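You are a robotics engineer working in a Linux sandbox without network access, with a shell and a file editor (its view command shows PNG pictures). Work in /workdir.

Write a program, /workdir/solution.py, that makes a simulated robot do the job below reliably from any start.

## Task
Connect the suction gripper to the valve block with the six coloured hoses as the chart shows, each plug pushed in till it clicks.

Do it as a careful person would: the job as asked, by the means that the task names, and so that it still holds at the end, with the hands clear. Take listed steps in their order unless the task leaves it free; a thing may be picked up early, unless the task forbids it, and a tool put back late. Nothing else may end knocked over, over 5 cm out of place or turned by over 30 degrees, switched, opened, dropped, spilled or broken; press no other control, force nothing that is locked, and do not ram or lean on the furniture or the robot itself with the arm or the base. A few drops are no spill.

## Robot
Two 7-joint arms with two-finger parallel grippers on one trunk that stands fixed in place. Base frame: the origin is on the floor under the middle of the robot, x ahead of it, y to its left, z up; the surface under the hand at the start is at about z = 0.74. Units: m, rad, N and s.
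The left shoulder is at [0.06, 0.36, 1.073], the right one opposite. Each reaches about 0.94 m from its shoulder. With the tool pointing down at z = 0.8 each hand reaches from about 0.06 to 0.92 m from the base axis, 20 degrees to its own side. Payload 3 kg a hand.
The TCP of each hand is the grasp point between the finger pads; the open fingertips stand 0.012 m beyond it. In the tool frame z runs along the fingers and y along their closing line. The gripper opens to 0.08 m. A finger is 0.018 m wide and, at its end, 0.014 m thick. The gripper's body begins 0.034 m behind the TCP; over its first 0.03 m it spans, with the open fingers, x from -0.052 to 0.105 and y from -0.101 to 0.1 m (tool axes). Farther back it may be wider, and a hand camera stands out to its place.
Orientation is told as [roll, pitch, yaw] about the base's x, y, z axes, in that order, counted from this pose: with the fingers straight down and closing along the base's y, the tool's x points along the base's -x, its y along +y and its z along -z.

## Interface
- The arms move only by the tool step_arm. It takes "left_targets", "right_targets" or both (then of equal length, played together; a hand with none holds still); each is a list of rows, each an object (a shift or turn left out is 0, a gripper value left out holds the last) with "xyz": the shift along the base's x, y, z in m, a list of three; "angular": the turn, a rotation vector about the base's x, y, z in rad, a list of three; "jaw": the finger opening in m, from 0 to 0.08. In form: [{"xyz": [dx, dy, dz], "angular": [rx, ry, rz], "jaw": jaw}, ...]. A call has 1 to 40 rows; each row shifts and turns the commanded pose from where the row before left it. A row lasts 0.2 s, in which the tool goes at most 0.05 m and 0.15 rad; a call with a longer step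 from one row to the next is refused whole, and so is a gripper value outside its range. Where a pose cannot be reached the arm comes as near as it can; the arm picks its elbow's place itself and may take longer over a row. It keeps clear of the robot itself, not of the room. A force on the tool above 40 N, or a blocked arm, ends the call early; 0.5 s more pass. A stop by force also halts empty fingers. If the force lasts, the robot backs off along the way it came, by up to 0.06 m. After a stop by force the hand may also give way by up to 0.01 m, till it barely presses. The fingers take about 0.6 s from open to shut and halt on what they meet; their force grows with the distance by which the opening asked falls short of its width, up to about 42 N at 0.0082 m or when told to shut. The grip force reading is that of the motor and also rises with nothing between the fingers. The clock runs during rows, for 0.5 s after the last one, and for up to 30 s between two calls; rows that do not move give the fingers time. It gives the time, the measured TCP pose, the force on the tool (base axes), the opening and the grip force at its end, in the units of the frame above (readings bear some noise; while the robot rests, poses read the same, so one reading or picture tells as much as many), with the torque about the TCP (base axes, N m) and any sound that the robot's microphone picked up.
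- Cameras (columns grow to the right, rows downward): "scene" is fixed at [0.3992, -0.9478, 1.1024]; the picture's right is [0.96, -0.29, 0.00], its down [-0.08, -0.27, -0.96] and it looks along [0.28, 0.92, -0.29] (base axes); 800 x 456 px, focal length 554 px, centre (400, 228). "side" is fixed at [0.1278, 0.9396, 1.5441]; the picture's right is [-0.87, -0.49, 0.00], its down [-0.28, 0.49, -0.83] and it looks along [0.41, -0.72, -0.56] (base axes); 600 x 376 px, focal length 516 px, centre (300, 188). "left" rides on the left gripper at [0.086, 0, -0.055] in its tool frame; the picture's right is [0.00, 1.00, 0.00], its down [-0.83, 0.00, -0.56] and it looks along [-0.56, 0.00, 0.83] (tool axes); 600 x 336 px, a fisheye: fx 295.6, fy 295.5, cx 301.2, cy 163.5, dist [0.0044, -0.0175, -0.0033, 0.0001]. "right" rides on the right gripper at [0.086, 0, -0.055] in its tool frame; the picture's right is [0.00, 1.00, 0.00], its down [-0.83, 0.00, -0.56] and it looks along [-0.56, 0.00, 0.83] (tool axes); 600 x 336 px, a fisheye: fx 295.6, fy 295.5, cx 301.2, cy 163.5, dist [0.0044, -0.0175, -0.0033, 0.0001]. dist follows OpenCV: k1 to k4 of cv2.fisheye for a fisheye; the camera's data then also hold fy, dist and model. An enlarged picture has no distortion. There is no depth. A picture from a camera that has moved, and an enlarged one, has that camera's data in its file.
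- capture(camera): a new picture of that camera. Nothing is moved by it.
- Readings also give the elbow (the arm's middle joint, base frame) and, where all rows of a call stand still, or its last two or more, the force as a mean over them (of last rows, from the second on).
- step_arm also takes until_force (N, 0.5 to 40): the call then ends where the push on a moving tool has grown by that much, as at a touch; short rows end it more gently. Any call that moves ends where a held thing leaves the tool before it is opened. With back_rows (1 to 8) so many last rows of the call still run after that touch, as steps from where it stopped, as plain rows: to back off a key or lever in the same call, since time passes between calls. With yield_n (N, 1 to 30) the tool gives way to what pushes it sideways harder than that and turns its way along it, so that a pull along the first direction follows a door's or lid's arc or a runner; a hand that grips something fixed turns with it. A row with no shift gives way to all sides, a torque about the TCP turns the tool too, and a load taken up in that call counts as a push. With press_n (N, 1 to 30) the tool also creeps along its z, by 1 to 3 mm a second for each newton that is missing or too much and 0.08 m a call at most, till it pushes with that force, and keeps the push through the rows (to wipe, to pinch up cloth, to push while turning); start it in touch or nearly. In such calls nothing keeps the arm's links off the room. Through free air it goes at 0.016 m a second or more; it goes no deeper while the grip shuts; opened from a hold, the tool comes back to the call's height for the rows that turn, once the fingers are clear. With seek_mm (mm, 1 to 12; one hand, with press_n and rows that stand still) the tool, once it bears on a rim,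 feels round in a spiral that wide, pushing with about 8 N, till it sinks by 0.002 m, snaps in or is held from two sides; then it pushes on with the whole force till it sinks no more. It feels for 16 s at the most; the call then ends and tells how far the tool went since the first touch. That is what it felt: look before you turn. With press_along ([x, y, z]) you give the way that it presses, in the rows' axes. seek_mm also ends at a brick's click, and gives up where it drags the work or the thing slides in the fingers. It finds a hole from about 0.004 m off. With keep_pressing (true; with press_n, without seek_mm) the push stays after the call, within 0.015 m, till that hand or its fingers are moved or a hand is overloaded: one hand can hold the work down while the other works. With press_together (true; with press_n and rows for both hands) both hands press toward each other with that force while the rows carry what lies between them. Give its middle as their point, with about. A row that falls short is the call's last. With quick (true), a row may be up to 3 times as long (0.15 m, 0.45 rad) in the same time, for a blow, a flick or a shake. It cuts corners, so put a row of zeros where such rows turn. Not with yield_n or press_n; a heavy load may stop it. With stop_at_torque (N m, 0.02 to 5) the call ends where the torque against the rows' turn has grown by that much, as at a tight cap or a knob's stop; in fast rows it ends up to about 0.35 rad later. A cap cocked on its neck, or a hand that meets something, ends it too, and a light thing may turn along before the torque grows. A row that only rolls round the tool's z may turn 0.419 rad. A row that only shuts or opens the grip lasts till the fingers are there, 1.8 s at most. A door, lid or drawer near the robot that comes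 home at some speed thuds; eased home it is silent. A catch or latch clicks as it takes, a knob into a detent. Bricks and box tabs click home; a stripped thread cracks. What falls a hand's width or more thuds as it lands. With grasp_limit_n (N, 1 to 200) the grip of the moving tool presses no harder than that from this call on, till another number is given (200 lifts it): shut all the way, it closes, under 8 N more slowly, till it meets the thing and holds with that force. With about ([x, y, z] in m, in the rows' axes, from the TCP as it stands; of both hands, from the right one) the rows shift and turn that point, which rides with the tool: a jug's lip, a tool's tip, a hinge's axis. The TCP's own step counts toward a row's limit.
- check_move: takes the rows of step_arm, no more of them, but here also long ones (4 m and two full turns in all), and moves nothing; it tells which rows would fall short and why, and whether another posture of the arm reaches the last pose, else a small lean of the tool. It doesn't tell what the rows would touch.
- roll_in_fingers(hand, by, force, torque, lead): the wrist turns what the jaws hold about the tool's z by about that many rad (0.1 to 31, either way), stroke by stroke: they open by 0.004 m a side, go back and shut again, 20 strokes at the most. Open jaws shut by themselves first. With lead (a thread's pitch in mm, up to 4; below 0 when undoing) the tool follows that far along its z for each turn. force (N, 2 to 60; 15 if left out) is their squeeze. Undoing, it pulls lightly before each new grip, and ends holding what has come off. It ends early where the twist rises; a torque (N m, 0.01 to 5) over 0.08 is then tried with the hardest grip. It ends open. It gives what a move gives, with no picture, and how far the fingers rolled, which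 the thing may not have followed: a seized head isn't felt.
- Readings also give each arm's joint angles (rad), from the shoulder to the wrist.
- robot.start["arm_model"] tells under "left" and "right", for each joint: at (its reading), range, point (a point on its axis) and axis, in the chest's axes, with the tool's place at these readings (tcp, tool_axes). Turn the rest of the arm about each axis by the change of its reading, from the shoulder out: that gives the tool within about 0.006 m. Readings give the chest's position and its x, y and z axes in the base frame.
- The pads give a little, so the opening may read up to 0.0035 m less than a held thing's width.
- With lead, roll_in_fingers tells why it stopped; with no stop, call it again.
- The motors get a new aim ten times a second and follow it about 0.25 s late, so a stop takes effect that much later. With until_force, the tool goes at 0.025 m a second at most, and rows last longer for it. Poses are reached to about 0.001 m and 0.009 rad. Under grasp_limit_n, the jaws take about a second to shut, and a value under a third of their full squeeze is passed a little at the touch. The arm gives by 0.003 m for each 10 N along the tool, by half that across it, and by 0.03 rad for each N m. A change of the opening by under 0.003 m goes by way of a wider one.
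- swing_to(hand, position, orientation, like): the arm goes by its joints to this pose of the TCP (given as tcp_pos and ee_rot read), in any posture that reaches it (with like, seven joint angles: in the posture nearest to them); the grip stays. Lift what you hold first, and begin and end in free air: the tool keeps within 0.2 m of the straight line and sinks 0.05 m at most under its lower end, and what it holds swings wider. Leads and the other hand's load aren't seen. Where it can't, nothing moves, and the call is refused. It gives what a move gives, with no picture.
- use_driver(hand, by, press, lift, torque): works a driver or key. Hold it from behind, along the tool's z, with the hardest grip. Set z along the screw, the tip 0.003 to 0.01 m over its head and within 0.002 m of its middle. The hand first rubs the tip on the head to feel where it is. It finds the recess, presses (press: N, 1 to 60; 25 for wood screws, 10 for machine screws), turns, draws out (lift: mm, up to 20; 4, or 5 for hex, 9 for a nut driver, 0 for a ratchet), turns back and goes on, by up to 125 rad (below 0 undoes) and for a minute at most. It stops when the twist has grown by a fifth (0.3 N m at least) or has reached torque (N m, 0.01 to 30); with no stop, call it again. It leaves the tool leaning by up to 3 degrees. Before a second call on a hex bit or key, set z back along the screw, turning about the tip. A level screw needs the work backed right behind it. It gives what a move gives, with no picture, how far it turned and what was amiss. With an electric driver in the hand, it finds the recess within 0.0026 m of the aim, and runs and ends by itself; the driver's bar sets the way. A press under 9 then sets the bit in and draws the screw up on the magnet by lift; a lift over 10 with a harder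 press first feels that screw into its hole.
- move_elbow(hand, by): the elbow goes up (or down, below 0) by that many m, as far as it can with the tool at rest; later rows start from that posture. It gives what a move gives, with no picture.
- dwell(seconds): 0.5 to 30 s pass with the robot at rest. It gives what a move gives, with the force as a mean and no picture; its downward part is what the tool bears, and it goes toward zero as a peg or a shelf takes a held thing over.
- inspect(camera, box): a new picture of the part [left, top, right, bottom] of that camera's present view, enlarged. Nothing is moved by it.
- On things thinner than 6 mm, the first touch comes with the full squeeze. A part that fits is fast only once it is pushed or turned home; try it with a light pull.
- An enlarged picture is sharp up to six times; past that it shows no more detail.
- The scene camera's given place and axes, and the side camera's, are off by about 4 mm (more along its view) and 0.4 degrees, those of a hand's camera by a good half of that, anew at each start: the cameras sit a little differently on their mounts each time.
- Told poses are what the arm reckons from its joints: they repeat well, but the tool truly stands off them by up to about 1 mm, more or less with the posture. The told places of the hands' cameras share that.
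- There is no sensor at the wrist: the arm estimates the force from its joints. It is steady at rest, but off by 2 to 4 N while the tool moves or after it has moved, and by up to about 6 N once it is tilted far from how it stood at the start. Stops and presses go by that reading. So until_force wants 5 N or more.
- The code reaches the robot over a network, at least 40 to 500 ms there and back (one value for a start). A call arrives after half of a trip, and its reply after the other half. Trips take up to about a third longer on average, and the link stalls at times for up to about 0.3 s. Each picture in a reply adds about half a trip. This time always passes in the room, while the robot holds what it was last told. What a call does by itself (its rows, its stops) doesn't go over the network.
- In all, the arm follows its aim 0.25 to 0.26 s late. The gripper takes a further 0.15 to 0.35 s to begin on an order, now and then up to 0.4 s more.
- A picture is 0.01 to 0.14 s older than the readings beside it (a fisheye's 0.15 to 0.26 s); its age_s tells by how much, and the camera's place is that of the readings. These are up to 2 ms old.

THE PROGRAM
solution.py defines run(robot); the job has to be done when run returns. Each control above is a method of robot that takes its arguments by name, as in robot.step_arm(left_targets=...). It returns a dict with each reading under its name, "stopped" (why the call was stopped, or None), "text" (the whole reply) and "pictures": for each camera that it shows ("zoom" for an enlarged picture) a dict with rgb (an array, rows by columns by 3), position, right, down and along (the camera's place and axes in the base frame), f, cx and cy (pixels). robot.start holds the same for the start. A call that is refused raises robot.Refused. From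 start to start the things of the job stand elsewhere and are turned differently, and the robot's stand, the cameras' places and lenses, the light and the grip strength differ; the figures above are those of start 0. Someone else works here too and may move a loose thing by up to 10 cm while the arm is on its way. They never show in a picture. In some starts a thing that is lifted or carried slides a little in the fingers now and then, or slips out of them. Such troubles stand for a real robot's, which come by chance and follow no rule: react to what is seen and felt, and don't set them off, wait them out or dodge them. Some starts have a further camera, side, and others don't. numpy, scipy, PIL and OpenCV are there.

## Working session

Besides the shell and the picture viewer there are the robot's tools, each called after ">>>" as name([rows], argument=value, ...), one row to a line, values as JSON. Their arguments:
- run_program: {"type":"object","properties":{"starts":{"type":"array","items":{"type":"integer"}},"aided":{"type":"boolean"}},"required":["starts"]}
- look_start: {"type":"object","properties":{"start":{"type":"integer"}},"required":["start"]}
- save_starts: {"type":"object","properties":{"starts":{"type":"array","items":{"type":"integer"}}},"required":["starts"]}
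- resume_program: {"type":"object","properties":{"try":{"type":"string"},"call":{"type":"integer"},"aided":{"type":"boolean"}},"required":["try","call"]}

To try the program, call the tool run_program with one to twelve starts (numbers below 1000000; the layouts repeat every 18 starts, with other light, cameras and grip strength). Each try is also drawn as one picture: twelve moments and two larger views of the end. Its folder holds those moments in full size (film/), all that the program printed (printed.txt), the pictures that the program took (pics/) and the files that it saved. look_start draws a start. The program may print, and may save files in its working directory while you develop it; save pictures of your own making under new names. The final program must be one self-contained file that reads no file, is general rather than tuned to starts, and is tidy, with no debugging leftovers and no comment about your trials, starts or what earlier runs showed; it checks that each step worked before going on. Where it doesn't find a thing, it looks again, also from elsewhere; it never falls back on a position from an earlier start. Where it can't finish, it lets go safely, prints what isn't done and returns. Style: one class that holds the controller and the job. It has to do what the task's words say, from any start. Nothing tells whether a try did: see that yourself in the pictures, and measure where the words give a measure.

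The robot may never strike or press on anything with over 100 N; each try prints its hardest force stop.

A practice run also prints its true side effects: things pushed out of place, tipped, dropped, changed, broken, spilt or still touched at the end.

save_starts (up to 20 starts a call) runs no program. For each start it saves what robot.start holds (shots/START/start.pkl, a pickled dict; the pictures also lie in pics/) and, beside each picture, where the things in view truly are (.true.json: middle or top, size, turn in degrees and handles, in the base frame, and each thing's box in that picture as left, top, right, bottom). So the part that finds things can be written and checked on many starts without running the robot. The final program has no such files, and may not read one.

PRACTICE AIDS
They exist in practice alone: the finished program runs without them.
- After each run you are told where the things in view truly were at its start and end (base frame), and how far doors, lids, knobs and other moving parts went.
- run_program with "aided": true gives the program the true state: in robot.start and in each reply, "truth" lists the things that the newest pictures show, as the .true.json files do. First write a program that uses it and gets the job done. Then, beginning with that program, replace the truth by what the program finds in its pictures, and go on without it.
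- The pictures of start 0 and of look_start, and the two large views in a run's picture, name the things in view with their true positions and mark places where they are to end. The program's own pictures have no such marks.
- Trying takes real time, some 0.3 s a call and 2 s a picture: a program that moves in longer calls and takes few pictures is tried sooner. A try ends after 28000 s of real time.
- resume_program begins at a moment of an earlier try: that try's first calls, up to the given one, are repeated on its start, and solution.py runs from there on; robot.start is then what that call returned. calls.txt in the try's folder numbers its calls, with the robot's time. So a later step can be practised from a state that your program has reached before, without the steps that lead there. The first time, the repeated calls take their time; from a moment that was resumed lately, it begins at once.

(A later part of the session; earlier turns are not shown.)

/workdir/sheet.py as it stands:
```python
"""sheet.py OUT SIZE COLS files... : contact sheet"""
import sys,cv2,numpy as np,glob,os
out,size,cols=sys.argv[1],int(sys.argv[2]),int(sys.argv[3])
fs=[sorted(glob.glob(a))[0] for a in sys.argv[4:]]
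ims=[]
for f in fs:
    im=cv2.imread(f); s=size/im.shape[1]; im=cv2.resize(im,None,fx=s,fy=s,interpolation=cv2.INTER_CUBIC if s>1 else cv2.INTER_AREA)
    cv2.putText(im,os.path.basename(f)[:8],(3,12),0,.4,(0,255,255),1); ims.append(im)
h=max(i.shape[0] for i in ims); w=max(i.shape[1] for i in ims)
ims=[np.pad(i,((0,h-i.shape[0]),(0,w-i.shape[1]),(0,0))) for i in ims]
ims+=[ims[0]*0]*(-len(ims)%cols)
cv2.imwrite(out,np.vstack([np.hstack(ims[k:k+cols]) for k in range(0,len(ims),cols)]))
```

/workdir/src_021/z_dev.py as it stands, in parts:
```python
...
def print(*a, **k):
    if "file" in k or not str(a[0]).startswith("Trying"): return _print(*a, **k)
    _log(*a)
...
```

>>> run_program(starts=[396,397,398,399,400,401,402,403,404,405,406,515])

```text
start 396: the program ran to its end; ended at 549 s after 246 calls; force stops 0; side effects: none; picture: runs/038_start396/film.png
truly, at the start (base frame, m): blue hose middle [0.671, -0.115, 0.743]; blue hose plug middle [0.652, 0.196, 0.747], turned -176.0 degrees; blue hose plug middle [0.692, -0.426, 0.747], turned -170.0 degrees; red hose middle [0.569, 0.025, 0.743]; red hose plug middle [0.572, 0.337, 0.747], turned 179.0 degrees; red hose plug middle [0.566, -0.286, 0.747], turned 179.0 degrees; yellow hose middle [0.693, -0.051, 0.743]; yellow hose plug middle [0.685, 0.26, 0.747], turned -179.0 degrees; yellow hose plug middle [0.72, -0.361, 0.747], turned -170.0 degrees; green hose middle [0.615, -0.156, 0.744]; green hose plug middle [0.602, 0.156, 0.747], turned -177.0 degrees; green hose plug middle [0.623, -0.467, 0.747], turned -178.0 degrees; black hose middle [0.735, -0.095, 0.743]; black hose plug middle [0.74, 0.217, 0.747], turned 179.0 degrees; black hose plug middle [0.73, -0.406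, 0.747], turned 179.0 degrees; orange hose middle [0.631, 0.024, 0.743]
truly, at the end (base frame, m): blue hose middle [0.671, 0.008, 0.753]; blue hose plug middle [0.764, 0.25, 0.775], turned 90.0 degrees; blue hose plug middle [0.764, -0.236, 0.776], turned -90.0 degrees; red hose middle [0.628, 0.025, 0.757]; red hose plug middle [0.764, 0.212, 0.775], turned 90.0 degrees; red hose plug middle [0.764, -0.16, 0.776], turned -90.0 degrees; yellow hose middle [0.667, -0.069, 0.755]; yellow hose plug middle [0.764, 0.173, 0.776], turned 92.0 degrees; yellow hose plug middle [0.764, -0.312, 0.776], turned -91.0 degrees; green hose middle [0.621, -0.032, 0.754]; green hose plug middle [0.764, 0.136, 0.776], turned 91.0 degrees; green hose plug middle [0.764, -0.198, 0.776], turned -90.0 degrees; black hose middle [0.649, -0.125, 0.754]; black hose plug middle [0.764, 0.097, 0.776], turned 91.0 degrees; black hose plug middle [0.763, -0.35, 0.776], turned -91.0 degrees; orange hose middle [0.621, -0.108, 0.755]
All six hoses are connected.
clock 548.9 wall 1058

start 397: the program ran to its end; ended at 602 s after 267 calls; force stops 0; side effects: none; picture: runs/038_start397/film.png
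truly, at the start (base frame, m): blue hose middle [0.691, -0.191, 0.744]; blue hose plug middle [0.759, 0.11, 0.747], turned 163.0 degrees; blue hose plug middle [0.677, -0.5, 0.747], turned -179.0 degrees; red hose middle [0.551, -0.177, 0.743]; red hose plug middle [0.539, 0.134, 0.747], turned -178.0 degrees; red hose plug middle [0.563, -0.489, 0.747], turned -178.0 degrees; yellow hose middle [0.738, -0.074, 0.743]; yellow hose plug middle [0.695, 0.23, 0.747], turned -179.0 degrees; yellow hose plug middle [0.744, -0.376, 0.747], turned 165.0 degrees; green hose middle [0.606, -0.209, 0.743]; green hose plug middle [0.591, 0.102, 0.747], turned -177.0 degrees; green hose plug middle [0.621, -0.52, 0.747], turned -177.0 degrees; black hose middle [0.715, -0.224, 0.744]; black hose plug middle [0.763, 0.078, 0.747], turned 158.0 degrees; black hose plug middle [0.71, -0.534, 0.747], turned 178.0 degrees; orange hose middle [0.645, -0.034, 0.743]
truly, at the end (base frame, m): blue hose middle [0.668, -0.091, 0.756]; blue hose plug middle [0.764, 0.15, 0.776], turned 90.0 degrees; blue hose plug middle [0.763, -0.335, 0.776], turned -92.0 degrees; red hose middle [0.628, -0.075, 0.756]; red hose plug middle [0.764, 0.112, 0.775], turned 90.0 degrees; red hose plug middle [0.764, -0.26, 0.775], turned -90.0 degrees; yellow hose middle [0.669, -0.168, 0.753]; yellow hose plug middle [0.764, 0.074, 0.776], turned 91.0 degrees; yellow hose plug middle [0.764, -0.412, 0.775], turned -90.0 degrees; green hose middle [0.621, -0.13, 0.755]; green hose plug middle [0.764, 0.036, 0.775], turned 89.0 degrees; green hose plug middle [0.764, -0.298, 0.775], turned -90.0 degrees; black hose middle [0.651, -0.227, 0.755]; black hose plug middle [0.764, -0.002, 0.776], turned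 91.0 degrees; black hose plug middle [0.764, -0.45, 0.776], turned -91.0 degrees; orange hose middle [0.623, -0.202, 0.753]
All six hoses are connected.
clock 601.7 wall 1207

start 398: the program ran to its end; ended at 775 s after 317 calls; force stops 0; side effects: none; picture: runs/038_start398/film.png
truly, at the start (base frame, m): blue hose middle [0.667, -0.11, 0.745]; blue hose plug middle [0.657, 0.202, 0.747], turned -176.0 degrees; blue hose plug middle [0.669, -0.421, 0.747], turned 180.0 degrees; red hose middle [0.567, 0.019, 0.743]; red hose plug middle [0.574, 0.331, 0.747], turned 175.0 degrees; red hose plug middle [0.563, -0.293, 0.747], turned 179.0 degrees; yellow hose middle [0.723, 0.08, 0.743]; yellow hose plug middle [0.741, 0.39, 0.747], turned 176.0 degrees; yellow hose plug middle [0.69, -0.23, 0.747], turned 176.0 degrees; green hose middle [0.601, -0.056, 0.746]; green hose plug middle [0.675, 0.243, 0.749], turned 158.0 degrees; green hose plug middle [0.582, -0.365, 0.747], turned -180.0 degrees; black hose middle [0.752, -0.117, 0.744]; black hose plug middle [0.682, 0.182, 0.747], turned -156.0 degrees; black hose plug middle [0.763, -0.426, 0.747], turned -177.0 degrees; orange hose middle [0.702, 0.081, 0.746]
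truly, at the end (base frame, m): blue hose middle [0.667, 0.008, 0.765]; blue hose plug middle [0.764, 0.25, 0.776], turned 91.0 degrees; blue hose plug middle [0.764, -0.236, 0.776], turned -91.0 degrees; red hose middle [0.628, 0.026, 0.759]; red hose plug middle [0.764, 0.212, 0.776], turned 90.0 degrees; red hose plug middle [0.764, -0.16, 0.775], turned -90.0 degrees; yellow hose middle [0.669, -0.069, 0.755]; yellow hose plug middle [0.764, 0.173, 0.776], turned 91.0 degrees; yellow hose plug middle [0.764, -0.312, 0.776], turned -90.0 degrees; green hose middle [0.622, -0.033, 0.755]; green hose plug middle [0.764, 0.136, 0.776], turned -90.0 degrees; green hose plug middle [0.764, -0.198, 0.776], turned 90.0 degrees; black hose middle [0.65, -0.126, 0.756]; black hose plug middle [0.764, 0.097, 0.776], turned 91.0 degrees; black hose plug middle [0.764, -0.35, 0.776], turned -90.0 degrees; orange hose middle [0.626, -0.106, 0.753]
All six hoses are connected.
clock 775.1 wall 1534

start 399: the program ran to its end; ended at 489 s after 202 calls; force stops 0; side effects: none; picture: runs/038_start399/film.png
truly, at the start (base frame, m): blue hose middle [0.697, -0.139, 0.744]; blue hose plug middle [0.721, 0.162, 0.747], turned 157.0 degrees; blue hose plug middle [0.718, -0.448, 0.747], turned 178.0 degrees; red hose middle [0.542, 0.088, 0.743]; red hose plug middle [0.55, 0.399, 0.747], turned 179.0 degrees; red hose plug middle [0.525, -0.223, 0.747], turned 173.0 degrees; yellow hose middle [0.722, 0.074, 0.745]; yellow hose plug middle [0.738, 0.384, 0.747], turned -178.0 degrees; yellow hose plug middle [0.641, -0.22, 0.747], turned 150.0 degrees; green hose middle [0.566, 0.001, 0.743]; green hose plug middle [0.592, 0.311, 0.747],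 turned 175.0 degrees; green hose plug middle [0.538, -0.309, 0.747], turned 172.0 degrees; black hose middle [0.666, -0.07, 0.743]; black hose plug middle [0.662, 0.241, 0.747], turned 179.0 degrees; black hose plug middle [0.676, -0.382, 0.747], turned -179.0 degrees; orange hose middle [0.662, -0.01, 0.748]
truly, at the end (base frame, m): blue hose middle [0.671, -0.002, 0.76]; blue hose plug middle [0.764, 0.249, 0.776], turned 91.0 degrees; blue hose plug middle [0.764, -0.236, 0.776], turned -90.0 degrees; red hose middle [0.628, 0.025, 0.758]; red hose plug middle [0.764, 0.212, 0.776], turned 90.0 degrees; red hose plug middle [0.764, -0.16, 0.776], turned -90.0 degrees; yellow hose middle [0.669, -0.067, 0.755]; yellow hose plug middle [0.764, 0.173, 0.776], turned 92.0 degrees; yellow hose plug middle [0.763, -0.312, 0.776], turned -91.0 degrees; green hose middle [0.622, -0.032, 0.757]; green hose plug middle [0.764, 0.136, 0.776], turned 90.0 degrees; green hose plug middle [0.764, -0.198, 0.776], turned -90.0 degrees; black hose middle [0.66, -0.114, 0.755]; black hose plug middle [0.764, 0.097, 0.776], turned 91.0 degrees; black hose plug middle [0.764, -0.35, 0.776], turned -91.0 degrees; orange hose middle [0.64, -0.069, 0.756]
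All six hoses are connected.
clock 489.1 wall 982

start 400: the program ran to its end; ended at 538 s after 257 calls; force stops 1, the hardest at 40 N; side effects: none; picture: runs/038_start400/film.png
truly, at the start (base frame, m): blue hose middle [0.753, -0.151, 0.743]; blue hose plug middle [0.744, 0.161, 0.747], turned -176.0 degrees; blue hose plug middle [0.784, -0.459, 0.747], turned -165.0 degrees; red hose middle [0.568, 0.023, 0.743]; red hose plug middle [0.596, 0.333, 0.747], turned 175.0 degrees; red hose plug middle [0.523, -0.285, 0.747], turned 166.0 degrees; yellow hose middle [0.721, 0.019, 0.743]; yellow hose plug middle [0.738, 0.33, 0.747], turned 177.0 degrees; yellow hose plug middle [0.707, -0.291, 0.747], turned -176.0 degrees; green hose middle [0.605, -0.147, 0.744]; green hose plug middle [0.594, 0.162, 0.747], turned -174.0 degrees; green hose plug middle [0.657, -0.45, 0.747], turned -157.0 degrees; black hose middle [0.707, 0.056, 0.745]; black hose plug middle [0.657, 0.363, 0.747], turned -172.0 degrees; black hose plug middle [0.741, -0.251, 0.747], turned 176.0 degrees; orange hose middle [0.612, -0.088, 0.743]
truly, at the end (base frame, m): blue hose middle [0.672, 0.01, 0.756]; blue hose plug middle [0.764, 0.249, 0.776], turned 91.0 degrees; blue hose plug middle [0.764, -0.236, 0.776], turned -91.0 degrees; red hose middle [0.628, 0.026, 0.756]; red hose plug middle [0.764, 0.212, 0.776], turned 90.0 degrees; red hose plug middle [0.764, -0.16, 0.776], turned -90.0 degrees; yellow hose middle [0.673, -0.066, 0.758]; yellow hose plug middle [0.764, 0.174, 0.776], turned 90.0 degrees; yellow hose plug middle [0.764, -0.312, 0.776], turned -90.0 degrees; green hose middle [0.623, -0.046, 0.756]; green hose plug middle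 [0.764, 0.136, 0.776], turned 90.0 degrees; green hose plug middle [0.764, -0.198, 0.775], turned -90.0 degrees; black hose middle [0.663, -0.137, 0.754]; black hose plug middle [0.763, 0.097, 0.776], turned 91.0 degrees; black hose plug middle [0.763, -0.35, 0.776], turned -90.0 degrees; orange hose middle [0.624, -0.093, 0.755]
All six hoses are connected.
clock 538.1 wall 1149

start 401: the program ran to its end; ended at 913 s after 405 calls; force stops 0; side effects: none; picture: runs/038_start401/film.png
truly, at the start (base frame, m): blue hose middle [0.657, -0.072, 0.744]; blue hose plug middle [0.594, 0.229, 0.747], turned -160.0 degrees; blue hose plug middle [0.658, -0.381, 0.747], turned 179.0 degrees; red hose middle [0.556, -0.057, 0.743]; red hose plug middle [0.557, 0.255, 0.747], turned 180.0 degrees; red hose plug middle [0.555, -0.368, 0.747], turned 180.0 degrees; yellow hose middle [0.69, 0.098, 0.743]; yellow hose plug middle [0.655, 0.406, 0.747], turned -176.0 degrees; yellow hose plug middle [0.701, -0.212, 0.747], turned -177.0 degrees; green hose middle [0.603, -0.12, 0.743]; green hose plug middle [0.591, 0.192, 0.747], turned -175.0 degrees; green hose plug middle [0.614, -0.431, 0.747], turned -178.0 degrees; black hose middle [0.719, -0.052, 0.743]; black hose plug middle [0.729, 0.26, 0.747], turned 178.0 degrees; black hose plug middle [0.709, -0.363, 0.747], turned 178.0 degrees; orange hose middle [0.664, 0.061, 0.744]
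truly, at the end (base frame, m): blue hose middle [0.667, 0.009, 0.759]; blue hose plug middle [0.764, 0.249, 0.776], turned 91.0 degrees; blue hose plug middle [0.763, -0.236, 0.775], turned -91.0 degrees; red hose middle [0.628, 0.026, 0.756]; red hose plug middle [0.764, 0.212, 0.776], turned 90.0 degrees; red hose plug middle [0.764, -0.16, 0.776], turned -91.0 degrees; yellow hose middle [0.664, -0.066, 0.756]; yellow hose plug middle [0.764, 0.173, 0.776], turned 91.0 degrees; yellow hose plug middle [0.763, -0.312, 0.776], turned -92.0 degrees; green hose middle [0.624, -0.036, 0.758]; green hose plug middle [0.764, 0.136, 0.775], turned -111.0 degrees; green hose plug middle [0.764, -0.198, 0.776], turned 100.0 degrees; black hose middle [0.657, -0.128, 0.754]; black hose plug middle [0.764, 0.098, 0.776], turned 90.0 degrees; black hose plug middle [0.763, -0.35, 0.776], turned -91.0 degrees; orange hose middle [0.622, -0.107, 0.754]
All six hoses are connected.
clock 913.4 wall 1819

start 402: the program ran to its end; ended at 555 s after 231 calls; force stops 0; side effects: none; picture: runs/038_start402/film.png
truly, at the start (base frame, m): blue hose middle [0.67, -0.083, 0.743]; blue hose plug middle [0.662, 0.229, 0.747], turned -178.0 degrees; blue hose plug middle [0.679, -0.394, 0.747], turned -178.0 degrees; red hose middle [0.573, 0.052, 0.743]; red hose plug middle [0.593, 0.362, 0.747], turned 177.0 degrees; red hose plug middle [0.55, -0.259, 0.747], turned 176.0 degrees; yellow hose middle [0.742, 0.033, 0.744]; yellow hose plug middle [0.778, 0.342, 0.747], turned -7.0 degrees; yellow hose plug middle [0.702, -0.276, 0.747], turned -8.0 degrees; green hose middle [0.605, -0.151, 0.744]; green hose plug middle [0.556, 0.155, 0.747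], turned -163.0 degrees; green hose plug middle [0.636, -0.461, 0.747], turned -175.0 degrees; black hose middle [0.733, 0.007, 0.744]; black hose plug middle [0.728, 0.315, 0.747], turned 171.0 degrees; black hose plug middle [0.722, -0.299, 0.747], turned 165.0 degrees; orange hose middle [0.614, -0.068, 0.744]
truly, at the end (base frame, m): blue hose middle [0.67, 0.01, 0.753]; blue hose plug middle [0.764, 0.25, 0.776], turned 90.0 degrees; blue hose plug middle [0.764, -0.236, 0.775], turned -91.0 degrees; red hose middle [0.628, 0.027, 0.756]; red hose plug middle [0.764, 0.212, 0.775], turned 90.0 degrees; red hose plug middle [0.764, -0.16, 0.776], turned -91.0 degrees; yellow hose middle [0.667, -0.071, 0.755]; yellow hose plug middle [0.764, 0.173, 0.776], turned -89.0 degrees; yellow hose plug middle [0.763, -0.312, 0.776], turned 89.0 degrees; green hose middle [0.621, -0.031, 0.756]; green hose plug middle [0.764, 0.136, 0.776], turned 90.0 degrees; green hose plug middle [0.763, -0.198, 0.775], turned -90.0 degrees; black hose middle [0.652, -0.126, 0.754]; black hose plug middle [0.764, 0.097, 0.776], turned 91.0 degrees; black hose plug middle [0.764, -0.35, 0.776], turned -91.0 degrees; orange hose middle [0.621, -0.107, 0.755]
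All six hoses are connected.
clock 554.8 wall 1027

start 403: the program ran to its end; ended at 512 s after 237 calls; force stops 0; side effects: none; picture: runs/038_start403/film.png
truly, at the start (base frame, m): blue hose middle [0.699, -0.066, 0.744]; blue hose plug middle [0.705, 0.245, 0.747], turned -177.0 degrees; blue hose plug middle [0.682, -0.375, 0.747], turned -175.0 degrees; red hose middle [0.598, 0.072, 0.743]; red hose plug middle [0.587, 0.384, 0.747], turned -178.0 degrees; red hose plug middle [0.609, -0.239, 0.747], turned -179.0 degrees; yellow hose middle [0.777, 0.066, 0.743]; yellow hose plug middle [0.755, 0.377, 0.747], turned -176.0 degrees; yellow hose plug middle [0.798, -0.244, 0.747], turned -176.0 degrees; green hose middle [0.686, -0.081, 0.743]; green hose plug middle [0.648, 0.227, 0.747], turned -174.0 degrees; green hose plug middle [0.721, -0.39, 0.747], turned -174.0 degrees; black hose middle [0.802, -0.05, 0.743]; black hose plug middle [0.786, 0.261, 0.747], turned -177.0 degrees; black hose plug middle [0.818, -0.361, 0.747], turned -177.0 degrees; orange hose middle [0.669, 0.076, 0.744]
truly, at the end (base frame, m): blue hose middle [0.717, 0.059, 0.759]; blue hose plug middle [0.814, 0.3, 0.776], turned 91.0 degrees; blue hose plug middle [0.813, -0.186, 0.775], turned -91.0 degrees; red hose middle [0.678, 0.076, 0.757]; red hose plug middle [0.814, 0.262, 0.776], turned 90.0 degrees; red hose plug middle [0.814, -0.11, 0.776], turned -91.0 degrees; yellow hose middle [0.718, -0.026, 0.76]; yellow hose plug middle [0.814, 0.223, 0.776], turned 92.0 degrees; yellow hose plug middle [0.814, -0.262, 0.776], turned -90.0 degrees; green hose middle [0.673, 0.004, 0.756]; green hose plug middle [0.814, 0.186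, 0.776], turned 90.0 degrees; green hose plug middle [0.814, -0.148, 0.776], turned -90.0 degrees; black hose middle [0.705, -0.059, 0.755]; black hose plug middle [0.813, 0.148, 0.775], turned 90.0 degrees; black hose plug middle [0.813, -0.3, 0.776], turned -92.0 degrees; orange hose middle [0.673, -0.046, 0.758]
All six hoses are connected.
clock 511.6 wall 1076

start 404: the program ran to its end; ended at 448 s after 211 calls; force stops 0; side effects: none; picture: runs/038_start404/film.png
truly, at the start (base frame, m): blue hose middle [0.671, -0.086, 0.743]; blue hose plug middle [0.662, 0.225, 0.747], turned -178.0 degrees; blue hose plug middle [0.68, -0.397, 0.747], turned -178.0 degrees; red hose middle [0.557, -0.001, 0.743]; red hose plug middle [0.557, 0.311, 0.747], turned 180.0 degrees; red hose plug middle [0.557, -0.312, 0.747], turned 180.0 degrees; yellow hose middle [0.719, 0.073, 0.743]; yellow hose plug middle [0.753, 0.383, 0.747], turned 177.0 degrees; yellow hose plug middle [0.688, -0.236, 0.747], turned 177.0 degrees; green hose middle [0.602, -0.105, 0.743]; green hose plug middle [0.603, 0.206, 0.747], turned -178.0 degrees; green hose plug middle [0.596, -0.417, 0.747], turned 179.0 degrees; black hose middle [0.738, 0.044, 0.744]; black hose plug middle [0.703, 0.349, 0.747], turned 178.0 degrees; black hose plug middle [0.751, -0.262, 0.747], turned 172.0 degrees; orange hose middle [0.625, -0.026, 0.743]
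truly, at the end (base frame, m): blue hose middle [0.67, 0.009, 0.753]; blue hose plug middle [0.764, 0.25, 0.776], turned 90.0 degrees; blue hose plug middle [0.764, -0.236, 0.776], turned -90.0 degrees; red hose middle [0.628, 0.025, 0.757]; red hose plug middle [0.764, 0.211, 0.776], turned 91.0 degrees; red hose plug middle [0.764, -0.16, 0.776], turned -90.0 degrees; yellow hose middle [0.668, -0.069, 0.755]; yellow hose plug middle [0.764, 0.173, 0.776], turned 91.0 degrees; yellow hose plug middle [0.764, -0.312, 0.776], turned -91.0 degrees; green hose middle [0.621, -0.031, 0.756]; green hose plug middle [0.764, 0.136, 0.776], turned 90.0 degrees; green hose plug middle [0.764, -0.198, 0.776], turned -90.0 degrees; black hose middle [0.65, -0.125, 0.755]; black hose plug middle [0.764, 0.097, 0.776], turned 91.0 degrees; black hose plug middle [0.764, -0.35, 0.776], turned -90.0 degrees; orange hose middle [0.622, -0.107, 0.755]
All six hoses are connected.
clock 447.5 wall 895

start 405: the program ran to its end; ended at 560 s after 260 calls; force stops 0; side effects: none; picture: runs/038_start405/film.png
truly, at the start (base frame, m): blue hose middle [0.646, -0.125, 0.743]; blue hose plug middle [0.646, 0.187, 0.747], turned -180.0 degrees; blue hose plug middle [0.646, -0.436, 0.747], turned -180.0 degrees; red hose middle [0.544, -0.065, 0.743]; red hose plug middle [0.547, 0.246, 0.747], turned 179.0 degrees; red hose plug middle [0.54, -0.377, 0.747], turned 179.0 degrees; yellow hose middle [0.683, 0.095, 0.743]; yellow hose plug middle [0.673, 0.406, 0.747], turned -178.0 degrees; yellow hose plug middle [0.692, -0.216, 0.747], turned -178.0 degrees; green hose middle [0.586, -0.123, 0.743]; green hose plug middle [0.585, 0.189, 0.747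], turned -180.0 degrees; green hose plug middle [0.587, -0.434, 0.747], turned -180.0 degrees; black hose middle [0.864, -0.112, 0.743]; black hose plug middle [0.881, 0.199, 0.747], turned 177.0 degrees; black hose plug middle [0.847, -0.423, 0.747], turned 177.0 degrees; orange hose middle [0.632, -0.03, 0.743]
truly, at the end (base frame, m): blue hose middle [0.663, 0.004, 0.756]; blue hose plug middle [0.764, 0.249, 0.776], turned 91.0 degrees; blue hose plug middle [0.764, -0.236, 0.776], turned -91.0 degrees; red hose middle [0.628, 0.026, 0.756]; red hose plug middle [0.764, 0.212, 0.775], turned 90.0 degrees; red hose plug middle [0.764, -0.16, 0.775], turned -90.0 degrees; yellow hose middle [0.668, -0.068, 0.753]; yellow hose plug middle [0.764, 0.173, 0.776], turned 91.0 degrees; yellow hose plug middle [0.763, -0.312, 0.775], turned -91.0 degrees; green hose middle [0.622, -0.032, 0.754]; green hose plug middle [0.764, 0.136, 0.776], turned 90.0 degrees; green hose plug middle [0.763, -0.198, 0.775], turned -90.0 degrees; black hose middle [0.652, -0.129, 0.753]; black hose plug middle [0.764, 0.097, 0.776], turned 91.0 degrees; black hose plug middle [0.763, -0.35, 0.776], turned -91.0 degrees; orange hose middle [0.646, -0.084, 0.757]
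All six hoses are connected.
clock 559.5 wall 1138

start 406: the program ran to its end; ended at 450 s after 214 calls; force stops 0; side effects: none; picture: runs/038_start406/film.png
truly, at the start (base frame, m): blue hose middle [0.752, 0.008, 0.743]; blue hose plug middle [0.758, 0.319, 0.747], turned 179.0 degrees; blue hose plug middle [0.747, -0.304, 0.747], turned 179.0 degrees; red hose middle [0.607, 0.068, 0.744]; red hose plug middle [0.645, 0.377, 0.747], turned 172.0 degrees; red hose plug middle [0.548, -0.237, 0.747], turned 166.0 degrees; yellow hose middle [0.688, 0.01, 0.743]; yellow hose plug middle [0.698, 0.322, 0.747], turned 178.0 degrees; yellow hose plug middle [0.679, -0.301, 0.747], turned 178.0 degrees; green hose middle [0.577, -0.049, 0.743]; green hose plug middle [0.588, 0.249, 0.747], turned 157.0 degrees; green hose plug middle [0.578, -0.349, 0.747], turned 163.0 degrees; black hose middle [0.708, -0.121, 0.743]; black hose plug middle [0.717, 0.19, 0.747], turned 178.0 degrees; black hose plug middle [0.699, -0.432, 0.747], turned 178.0 degrees; orange hose middle [0.643, -0.026, 0.743]
truly, at the end (base frame, m): blue hose middle [0.671, 0.007, 0.757]; blue hose plug middle [0.764, 0.249, 0.776], turned 91.0 degrees; blue hose plug middle [0.764, -0.236, 0.776], turned -91.0 degrees; red hose middle [0.63, 0.022, 0.754]; red hose plug middle [0.764, 0.212, 0.776], turned 90.0 degrees; red hose plug middle [0.764, -0.16, 0.776], turned -90.0 degrees; yellow hose middle [0.67, -0.067, 0.756]; yellow hose plug middle [0.764, 0.173, 0.776], turned 91.0 degrees; yellow hose plug middle [0.763, -0.312, 0.775], turned -90.0 degrees; green hose middle [0.621, -0.032, 0.757]; green hose plug middle [0.764, 0.136, 0.776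], turned 90.0 degrees; green hose plug middle [0.764, -0.198, 0.776], turned -90.0 degrees; black hose middle [0.651, -0.128, 0.753]; black hose plug middle [0.764, 0.097, 0.776], turned 91.0 degrees; black hose plug middle [0.764, -0.35, 0.776], turned -90.0 degrees; orange hose middle [0.623, -0.102, 0.755]
All six hoses are connected.
clock 449.9 wall 911

start 515: the program ran to its end; ended at 846 s after 363 calls; force stops 0; side effects: none; picture: runs/038_start515/film.png
truly, at the start (base frame, m): blue hose middle [0.639, -0.1, 0.743]; blue hose plug middle [0.652, 0.21, 0.747], turned -174.0 degrees; blue hose plug middle [0.632, -0.41, 0.747], turned -177.0 degrees; red hose middle [0.59, 0.077, 0.743]; red hose plug middle [0.617, 0.387, 0.747], turned 175.0 degrees; red hose plug middle [0.566, -0.232, 0.747], turned -180.0 degrees; yellow hose middle [0.746, 0.077, 0.744]; yellow hose plug middle [0.797, 0.384, 0.747], turned 167.0 degrees; yellow hose plug middle [0.695, -0.231, 0.747], turned 172.0 degrees; green hose middle [0.636, -0.085, 0.744]; green hose plug middle [0.614, 0.224, 0.747], turned 179.0 degrees; green hose plug middle [0.694, -0.39, 0.747], turned -166.0 degrees; black hose middle [0.729, -0.094, 0.743]; black hose plug middle [0.71, 0.217, 0.747], turned -176.0 degrees; black hose plug middle [0.748, -0.405, 0.747], turned -176.0 degrees; orange hose middle [0.577, 0.029, 0.744]
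truly, at the end (base frame, m): blue hose middle [0.667, 0.007, 0.763]; blue hose plug middle [0.764, 0.25, 0.776], turned 90.0 degrees; blue hose plug middle [0.764, -0.236, 0.776], turned -91.0 degrees; red hose middle [0.628, 0.025, 0.758]; red hose plug middle [0.764, 0.212, 0.776], turned 91.0 degrees; red hose plug middle [0.764, -0.16, 0.776], turned -90.0 degrees; yellow hose middle [0.667, -0.068, 0.756]; yellow hose plug middle [0.764, 0.174, 0.776], turned 91.0 degrees; yellow hose plug middle [0.764, -0.312, 0.776], turned -91.0 degrees; green hose middle [0.622, -0.031, 0.754]; green hose plug middle [0.764, 0.136, 0.776], turned 90.0 degrees; green hose plug middle [0.764, -0.198, 0.776], turned -90.0 degrees; black hose middle [0.653, -0.12, 0.752]; black hose plug middle [0.764, 0.098, 0.776], turned 90.0 degrees; black hose plug middle [0.763, -0.35, 0.776], turned -91.0 degrees; orange hose middle [0.621, -0.103, 0.756]
All six hoses are connected.
clock 846.0 wall 1642
```

```bash
cd /workdir; for d in runs/038_*; do echo "$d: trying=$(grep -c 'Trying' $d/log.txt) flat=$(grep -c "'grasp_limit_n': 3" $d/log.txt) missed=$(grep -c MISSED $d/log.txt) noclose=$(grep -c 'close . None' $d/log.txt) pull=$(grep -c pull_out $d/log.txt) pop=$(grep -c 'pop' $d/log.txt) thud=$(grep -c thud $d/log.txt) relay=$(grep -c RELAY $d/log.txt) | $(grep plugs_shown $d/log.txt | tail -2 | grep -o "'orange': [0-9.]*" | tr '\n' ' ')"; grep Trying $d/log.txt; done; ls runs/038_start396/film; python - <<'EOF'
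import cv2,glob,numpy as np
T=[]
for d in sorted(glob.glob('/workdir/runs/038_*')):
    im=cv2.imread(d+'/film.png'); 
print(im.shape)
im=cv2.imread(sorted(glob.glob(d+'/film/*'))[-1]); print(im.shape)
EOF
```

```text
runs/038_start396: trying=0 flat=0 missed=1 noclose=0 pull=0 pop=0 thud=0 relay=0 | 'orange': 1.0 'orange': 1.0 
runs/038_start397: trying=0 flat=0 missed=0 noclose=1 pull=0 pop=0 thud=0 relay=2 | 'orange': 1.0 'orange': 1.0 
runs/038_start398: trying=0 flat=0 missed=3 noclose=0 pull=0 pop=0 thud=0 relay=3 | 'orange': 1.0 'orange': 1.0 
runs/038_start399: trying=0 flat=0 missed=0 noclose=0 pull=0 pop=0 thud=0 relay=0 | 'orange': 1.0 'orange': 1.0 
runs/038_start400: trying=0 flat=0 missed=1 noclose=0 pull=0 pop=0 thud=0 relay=0 | 'orange': 1.0 'orange': 1.0 
runs/038_start401: trying=0 flat=0 missed=6 noclose=2 pull=0 pop=0 thud=0 relay=4 | 'orange': 1.0 'orange': 1.0 
runs/038_start402: trying=0 flat=0 missed=0 noclose=0 pull=0 pop=0 thud=0 relay=0 | 'orange': 0.99 'orange': 1.0 
runs/038_start403: trying=0 flat=0 missed=0 noclose=0 pull=0 pop=0 thud=0 relay=0 | 'orange': 1.0 'orange': 1.0 
runs/038_start404: trying=0 flat=0 missed=0 noclose=0 pull=0 pop=0 thud=0 relay=0 | 'orange': 1.0 'orange': 1.0 
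runs/038_start405: trying=0 flat=0 missed=0 noclose=1 pull=0 pop=0 thud=0 relay=1 | 'orange': 1.0 'orange': 1.0 
runs/038_start406: trying=0 flat=0 missed=0 noclose=0 pull=0 pop=0 thud=0 relay=0 | 'orange': 1.0 'orange': 1.0 
runs/038_start515: trying=3 flat=0 missed=0 noclose=0 pull=3 pop=3 thud=3 relay=1 | 'orange': 1.0 'orange': 1.0 
 124.8 Trying again: the yellow hose slipped from the left hand.
 394.4 Trying again: the green hose slipped from the right hand.
 599.4 Trying again: the blue hose slipped from the right hand.
00_0s.png
01_39s.png
02_68s.png
03_87s.png
04_117s.png
05_152s.png
06_190s.png
07_237s.png
08_300s.png
09_354s.png
10_442s.png
11_549s.png
(1000, 1280, 3)
(400, 640, 3)
```

View /workdir/runs/038_start401/film.png

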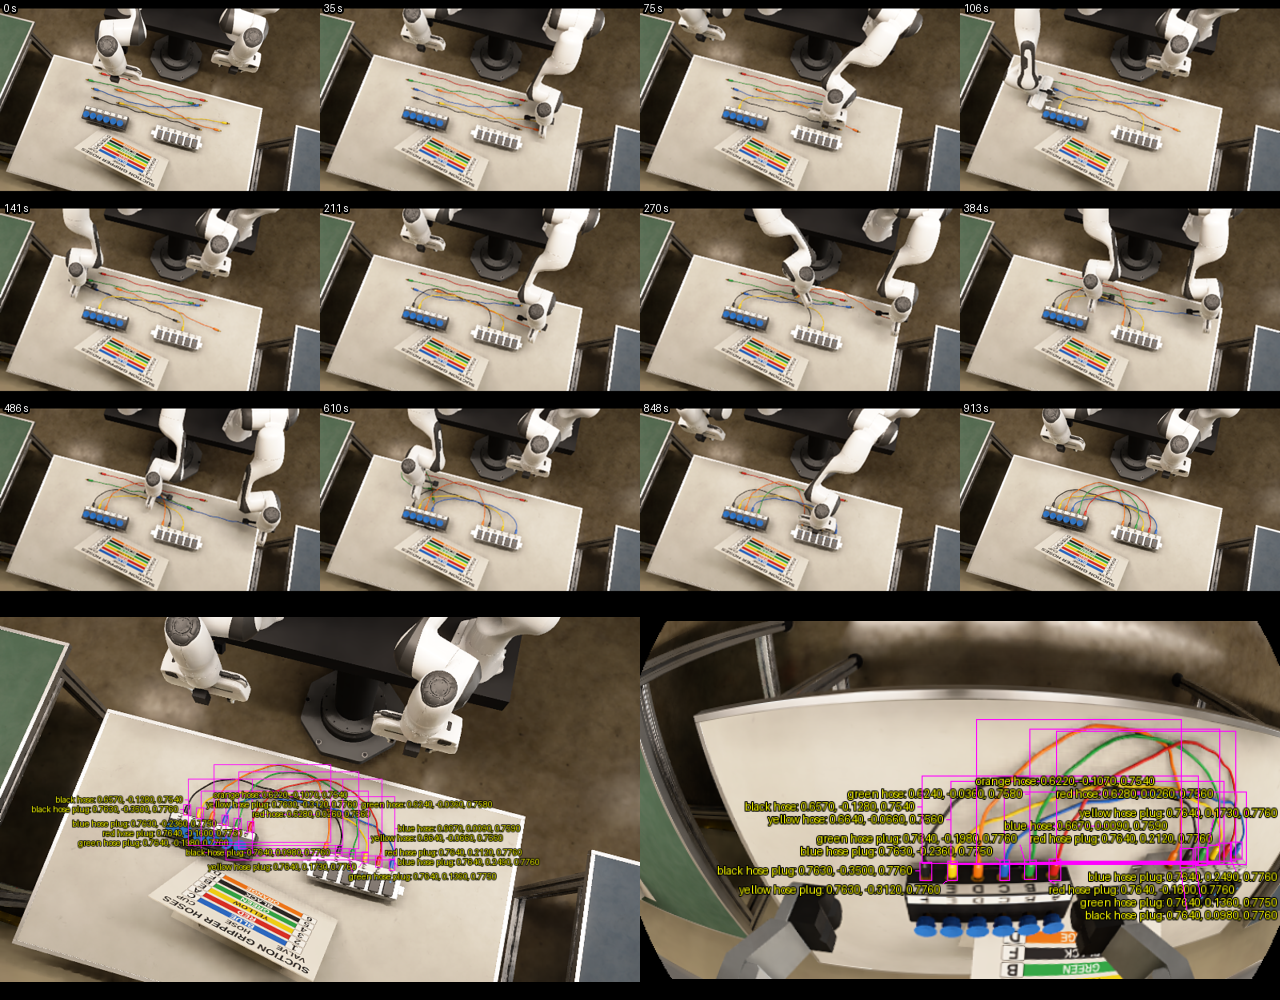

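```bash
cd /workdir && W=150 ./hl 038 401 | grep -v " ends " | sed -n 1,140p
```

```text
17 NEXT yellow call 15 m001
17 take l: yellow READY [.655 .392 .755 1.651 .26] c=.00 > lR c=.00 1.29 m002
36 drawing [.658 .536 .835 1.652 .26] 1.07
41 drawing [.658 .559 .835 1.571 .26] 3.8
41 take r: yellow SHALLOW [.692 -.05 .757 -1.507 .1] c=.30 > rS c=.30 1.55 m004 | IN r | IN l
88 NEXT black call 47 m005
88 take r: black plug [.708 -.386 .756 -1.61 -.8] d=-.014 c=2.13 > rp d=-.014 c=2.13 1.54 m006
107 laying r: ([.655, -.505, .776, -1.571, -.8 ,])
125 take r: black READY [.652 -.476 .755 -1.668 .26] c=.00 > rR c=.00 1.39 m008
141 drawing [.656 -.608 .835 -1.64 .26] .88
146 drawing [.656 -.654 .835 -1.623 .26] 1.29
146 take l: black READY [.688 -.029 .755 1.557 .26] c=.00 > lR c=.00 1.39 m010 | IN l | IN r
[the right tool went since the first touch: [.0076, .0003, .0029], stopped in row 3 (right hand): it sank and bears again, or is held from two sides; the commanded pose is now the measured one]
202 NEXT orange call 97 m011
202 take l: orange READY [.706 .351 .755 1.409 .26] c=.00 > lR c=.00 1.47 m012
218 drawing [.705 .559 .835 1.571 .26] 3.8
223 drawing None inf
229 drawing None inf
233 drawing None inf
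233 RELAY [([.71, .55, .9]), ([.71, .55, 1.24]), ([.62, .48, 1.39]), ([.62, 0. , 1.39]), ([.62, .02, 1.31]), ([.62, .15, 1.2]), ([.62, .31, 1.05]), ([
262 drawing None inf
262 take r: orange SHALLOW [.599 .003 .757 -.9 .1] c=.30 > rS c=.30 1.52 m017 | IN r | IN l
313 NEXT blue call 143 m018
313 take l: blue READY [.589 .283 .755 1.731 .26] c=.00 > lR c=.00 1.42 m019
329 drawing [.611 .491 .835 1.655 .26] 1.34
334 drawing [.611 .559 .835 1.571 .26] 3.8
334 take r: blue SHALLOW [.654 -.095 .757 -1.495 .1] c=.30 > rS c=.30 1.55 m021
349 MISSED r None
357 drawing [.611 .559 .835 1.571 .26] 3.8
357 take r: blue SHALLOW [.655 -.095 .757 -1.507 .1] c=1.80 > rS c=1.80 1.55 m023
371 MISSED r None
376 drawing [.611 .559 .835 1.571 .26] 3.8
376 take r: blue SHALLOW [.655 -.094 .757 -1.501 .1] c=3.30 > rp d=-.014 c=2.03 1.55 m025
390 MISSED r None
390 RELAY [([.61, .55, .9]), ([.61, .55, 1.24]), ([.66, .48, 1.39]), ([.66, 0. , 1.39]), ([.66, .02, 1.31]), ([.66, .15, 1.2]), ([.66, .31, 1.05]), ([
421 drawing [.657 .582 .835 1.494 .26] 1.54
429 drawing None inf
429 take r: blue plug [.612 -0. .756 -1.702 0.] c=1.98 > rS c=.30 1.46 m028
444 MISSED r None
449 drawing None inf
449 take r: blue plug [.612 -.001 .756 -1.707 0.] c=3.48 > rS c=1.80 1.46 m030
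464 MISSED r None
472 drawing None inf
472 take r: blue plug [.611 -0. .756 -1.705 0.] c=4.98 > rp d=-.014 c=2.03 1.45 m032
487 MISSED r None
487 RELAY [([.66, .55, .9]), ([.66, .55, 1.24]), ([.66, .48, 1.39]), ([.66, 0. , 1.39]), ([.66, .02, 1.31]), ([.66, .15, 1.2]), ([.66, .31, 1.05]), ([
514 SWING right [2.192, .515, -2.119, 2.435, .503, 1.051, -.257] [-.014, -.269, .147, 2.463, .038, .942, .108] None
519 drawing [.655 .559 .835 1.571 .26] 3.8
519 take r: blue hose [.619 .123 .752 -1.54 0.] d=.179 jaw=.017 c=3.22 > rh d=.168 c=3.11 m034
532 laying r: ([.635, -.364, .773, -1.451, 0. ,]), l: ([.635, .051, .82 , 1.571, .26 ,])
553 drawing [.643 .095 .835 1.588 .26] .82
553 take r: blue READY [.657 -.53 .755 -1.449 .26] c=.00 > rR c=.00 1.49 m036 | IN l | IN r
602 NEXT green call 264 m037
602 take r: green hose [.638 -.331 .752 -1.476 0.] d=.042 jaw=.017 c=1.97 > rh d=.054 c=2.08 m038
617 laying r: ([.635, -.378, .773, 1.571, 0. ,])
639 take r: green hose [.735 -.399 .754 1.407 .2] d=.083 jaw=.017 c=2.45 > rh d=.077 c=2.40 m040
653 laying r: ([.635, -.394, .774, -1.691, .2 ,])
677 take r: green plug [.593 -.439 .756 .489 0.] c=1.98 > rp d=-.014 c=1.73 1.51 m042
691 laying r: ([.635, -.445, .773, 1.571, 0. ,])
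709 take r: green READY [.599 -.453 .755 -1.172 .26] jaw=.022 c=.40 > rS c=.66 1.47 m044
724 drawing [.605 -.661 .835 -1.571 .1] 3.8
729 drawing None inf
735 drawing None inf
739 drawing None inf
739 RELAY [([.61, -.65, .9]), ([.61, -.65, 1.24]), ([.6 , -.58, 1.39]), ([.6 , .05, 1.39]), ([.6 , .04, 1.31]), ([.6 , -.09, 1.2]), ([.6 , -.25, 1.05]
768 drawing [.606 -.525 .835 -1.575 .1] .82
768 take l: green SHALLOW [.626 .097 .757 1.018 .1] c=.30
774 close l None 1.42 m049
778 drawing [.606 -.525 .835 -1.575 .1] .82
782 drawing [.606 -.657 .835 -1.538 .1] 1.8
782 take l: green SHALLOW [.618 .057 .757 1.078 .1] c=.30
787 close l None 1.42 m052
795 drawing [.606 -.657 .835 -1.539 .1] 1.8
804 drawing None inf
804 take l: green SHALLOW [.604 -.081 .757 1.095 .1] c=.30 > lS c=.30 1.41 m055 | IN r | IN l
853 NEXT red call 376 m056
853 take l: red READY [.556 .24 .755 1.555 .26] c=.00, r: red READY [.55 -.357 .755 -1.557 .26] c=.00 > lR c=.00 1.47 m057 > rR c=.00 1.5 m058 | IN l | IN r
905 check_ports
910 plugs_shown blue: 1.0, red: .98, yellow: 1.0, green: .98, black: 1.0, orange: 1.0
910 plugs_shown blue: 1.0, red: 1.0, yellow: 1.0, green: 1.0, black: 1.0, orange: 1.0
913 END wall 1819
```

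```bash
cd /workdir && awk '$1>=340 && $1<=392 || $1>=436 && $1<=490' runs/038_start401/log.txt | grep -A1 "until_force" | cut -c1-200; python sheet.py v/a.png 400 4 runs/038_start401/m02[158]_close.jpg runs/038_start401/m032_close.jpg
```

```text
 348.1     #159 r n=12 {'until_force': 8} [0.6548, -0.1002, 0.7607] [0.0, -0.103, -1.503] err [0.9 0.5 3.4] F [-0.4, -1.2, 2.9] w 0.0261 J [ 0.6  0.8 -0.2  1.7  0.1  0.6  1.9]
 349.2     #160 r n=3  [0.6547, -0.1002, 0.8195] [0.0, -0.103, -1.503] err [-0.1  0.  -1.2] F [-0.3, -0.1, 0.5] w 0.0261 J [ 0.7  0.7 -0.2  1.8  0.1  0.7  1.9]
--
 370.2     #170 r n=12 {'until_force': 8} [0.6542, -0.1021, 0.7605] [0.0, -0.1, -1.495] err [ 0.6 -0.8  3.2] F [0.3, -1.8, 5.5] w 0.0256 J [ 0.8  0.8 -0.4  1.7  0.3  0.7  1.8]
 371.4     #171 r n=3  [0.6538, -0.102, 0.8176] [-0.004, -0.101, -1.503] err [ 0.2 -0.7  0.3] F [-0.1, 0.1, -0.7] w 0.0257 J [ 0.8  0.7 -0.4  1.8  0.3  0.7  1.8]
--
 389.3     #179 r n=12 {'until_force': 8} [0.6565, -0.1247, 0.7614] [-0.003, -0.002, -1.499] err [ 0.9 -0.1  4.9] F [0.1, -1.1, 1.9] w 0.0259 J [ 0.7  0.8 -0.3  1.8  0.4  0.6  1.6]
 390.5     #180 r n=3  [0.6559, -0.1247, 0.8199] [-0.002, -0.002, -1.499] err [-0.6  0.  -1.5] F [0.0, -0.7, 0.1] w 0.0259 J [ 0.7  0.7 -0.4  1.8  0.3  0.7  1.7]
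--
 443.4     #199 r n=12 {'until_force': 8} [0.6092, -0.0093, 0.7619] [0.009, -0.101, -1.646] err [ 1.4 -0.2  4.6] F [-0.4, 0.5, 1.5] w 0.0259 J [ 1.   0.9 -0.5  1.7  0.5  0.7  2. ]
 444.6     #200 r n=3  [0.6094, -0.0092, 0.8207] [0.007, -0.101, -1.644] err [ 0.2  0.1 -1.2] F [-1.0, 0.0, 0.6] w 0.0259 J [ 1.1  0.8 -0.6  1.7  0.5  0.8  2. ]
--
 463.1     #208 r n=12 {'until_force': 8} [0.6075, -0.0079, 0.7611] [0.005, -0.106, -1.63] err [0.2 0.6 3.8] F [-0.9, -1.8, 1.3] w 0.0259 J [ 1.1  0.9 -0.6  1.7  0.5  0.8  1.9]
 464.3     #209 r n=3  [0.6081, -0.0081, 0.8205] [0.003, -0.105, -1.628] err [ 0.6 -0.2 -0.6] F [-0.9, -0.9, 1.1] w 0.0259 J [ 1.1  0.8 -0.6  1.7  0.5  0.8  1.9]
--
 486.0     #219 r n=12 {'until_force': 8} [0.6067, -0.032, 0.7613] [0.007, 0.005, -1.639] err [0.8 0.5 4.8] F [-0.7, -0.6, 1.3] w 0.0262 J [ 1.3  1.  -0.9  1.8  1.1  0.9  1.6]
 487.2     #220 r n=3  [0.6067, -0.0321, 0.8205] [0.005, 0.005, -1.639] err [ 0.  -0.1 -0.8] F [-0.7, -1.0, -0.3] w 0.0262 J [ 1.4  0.9 -0.9  1.8  1.   0.9  1.6]
```

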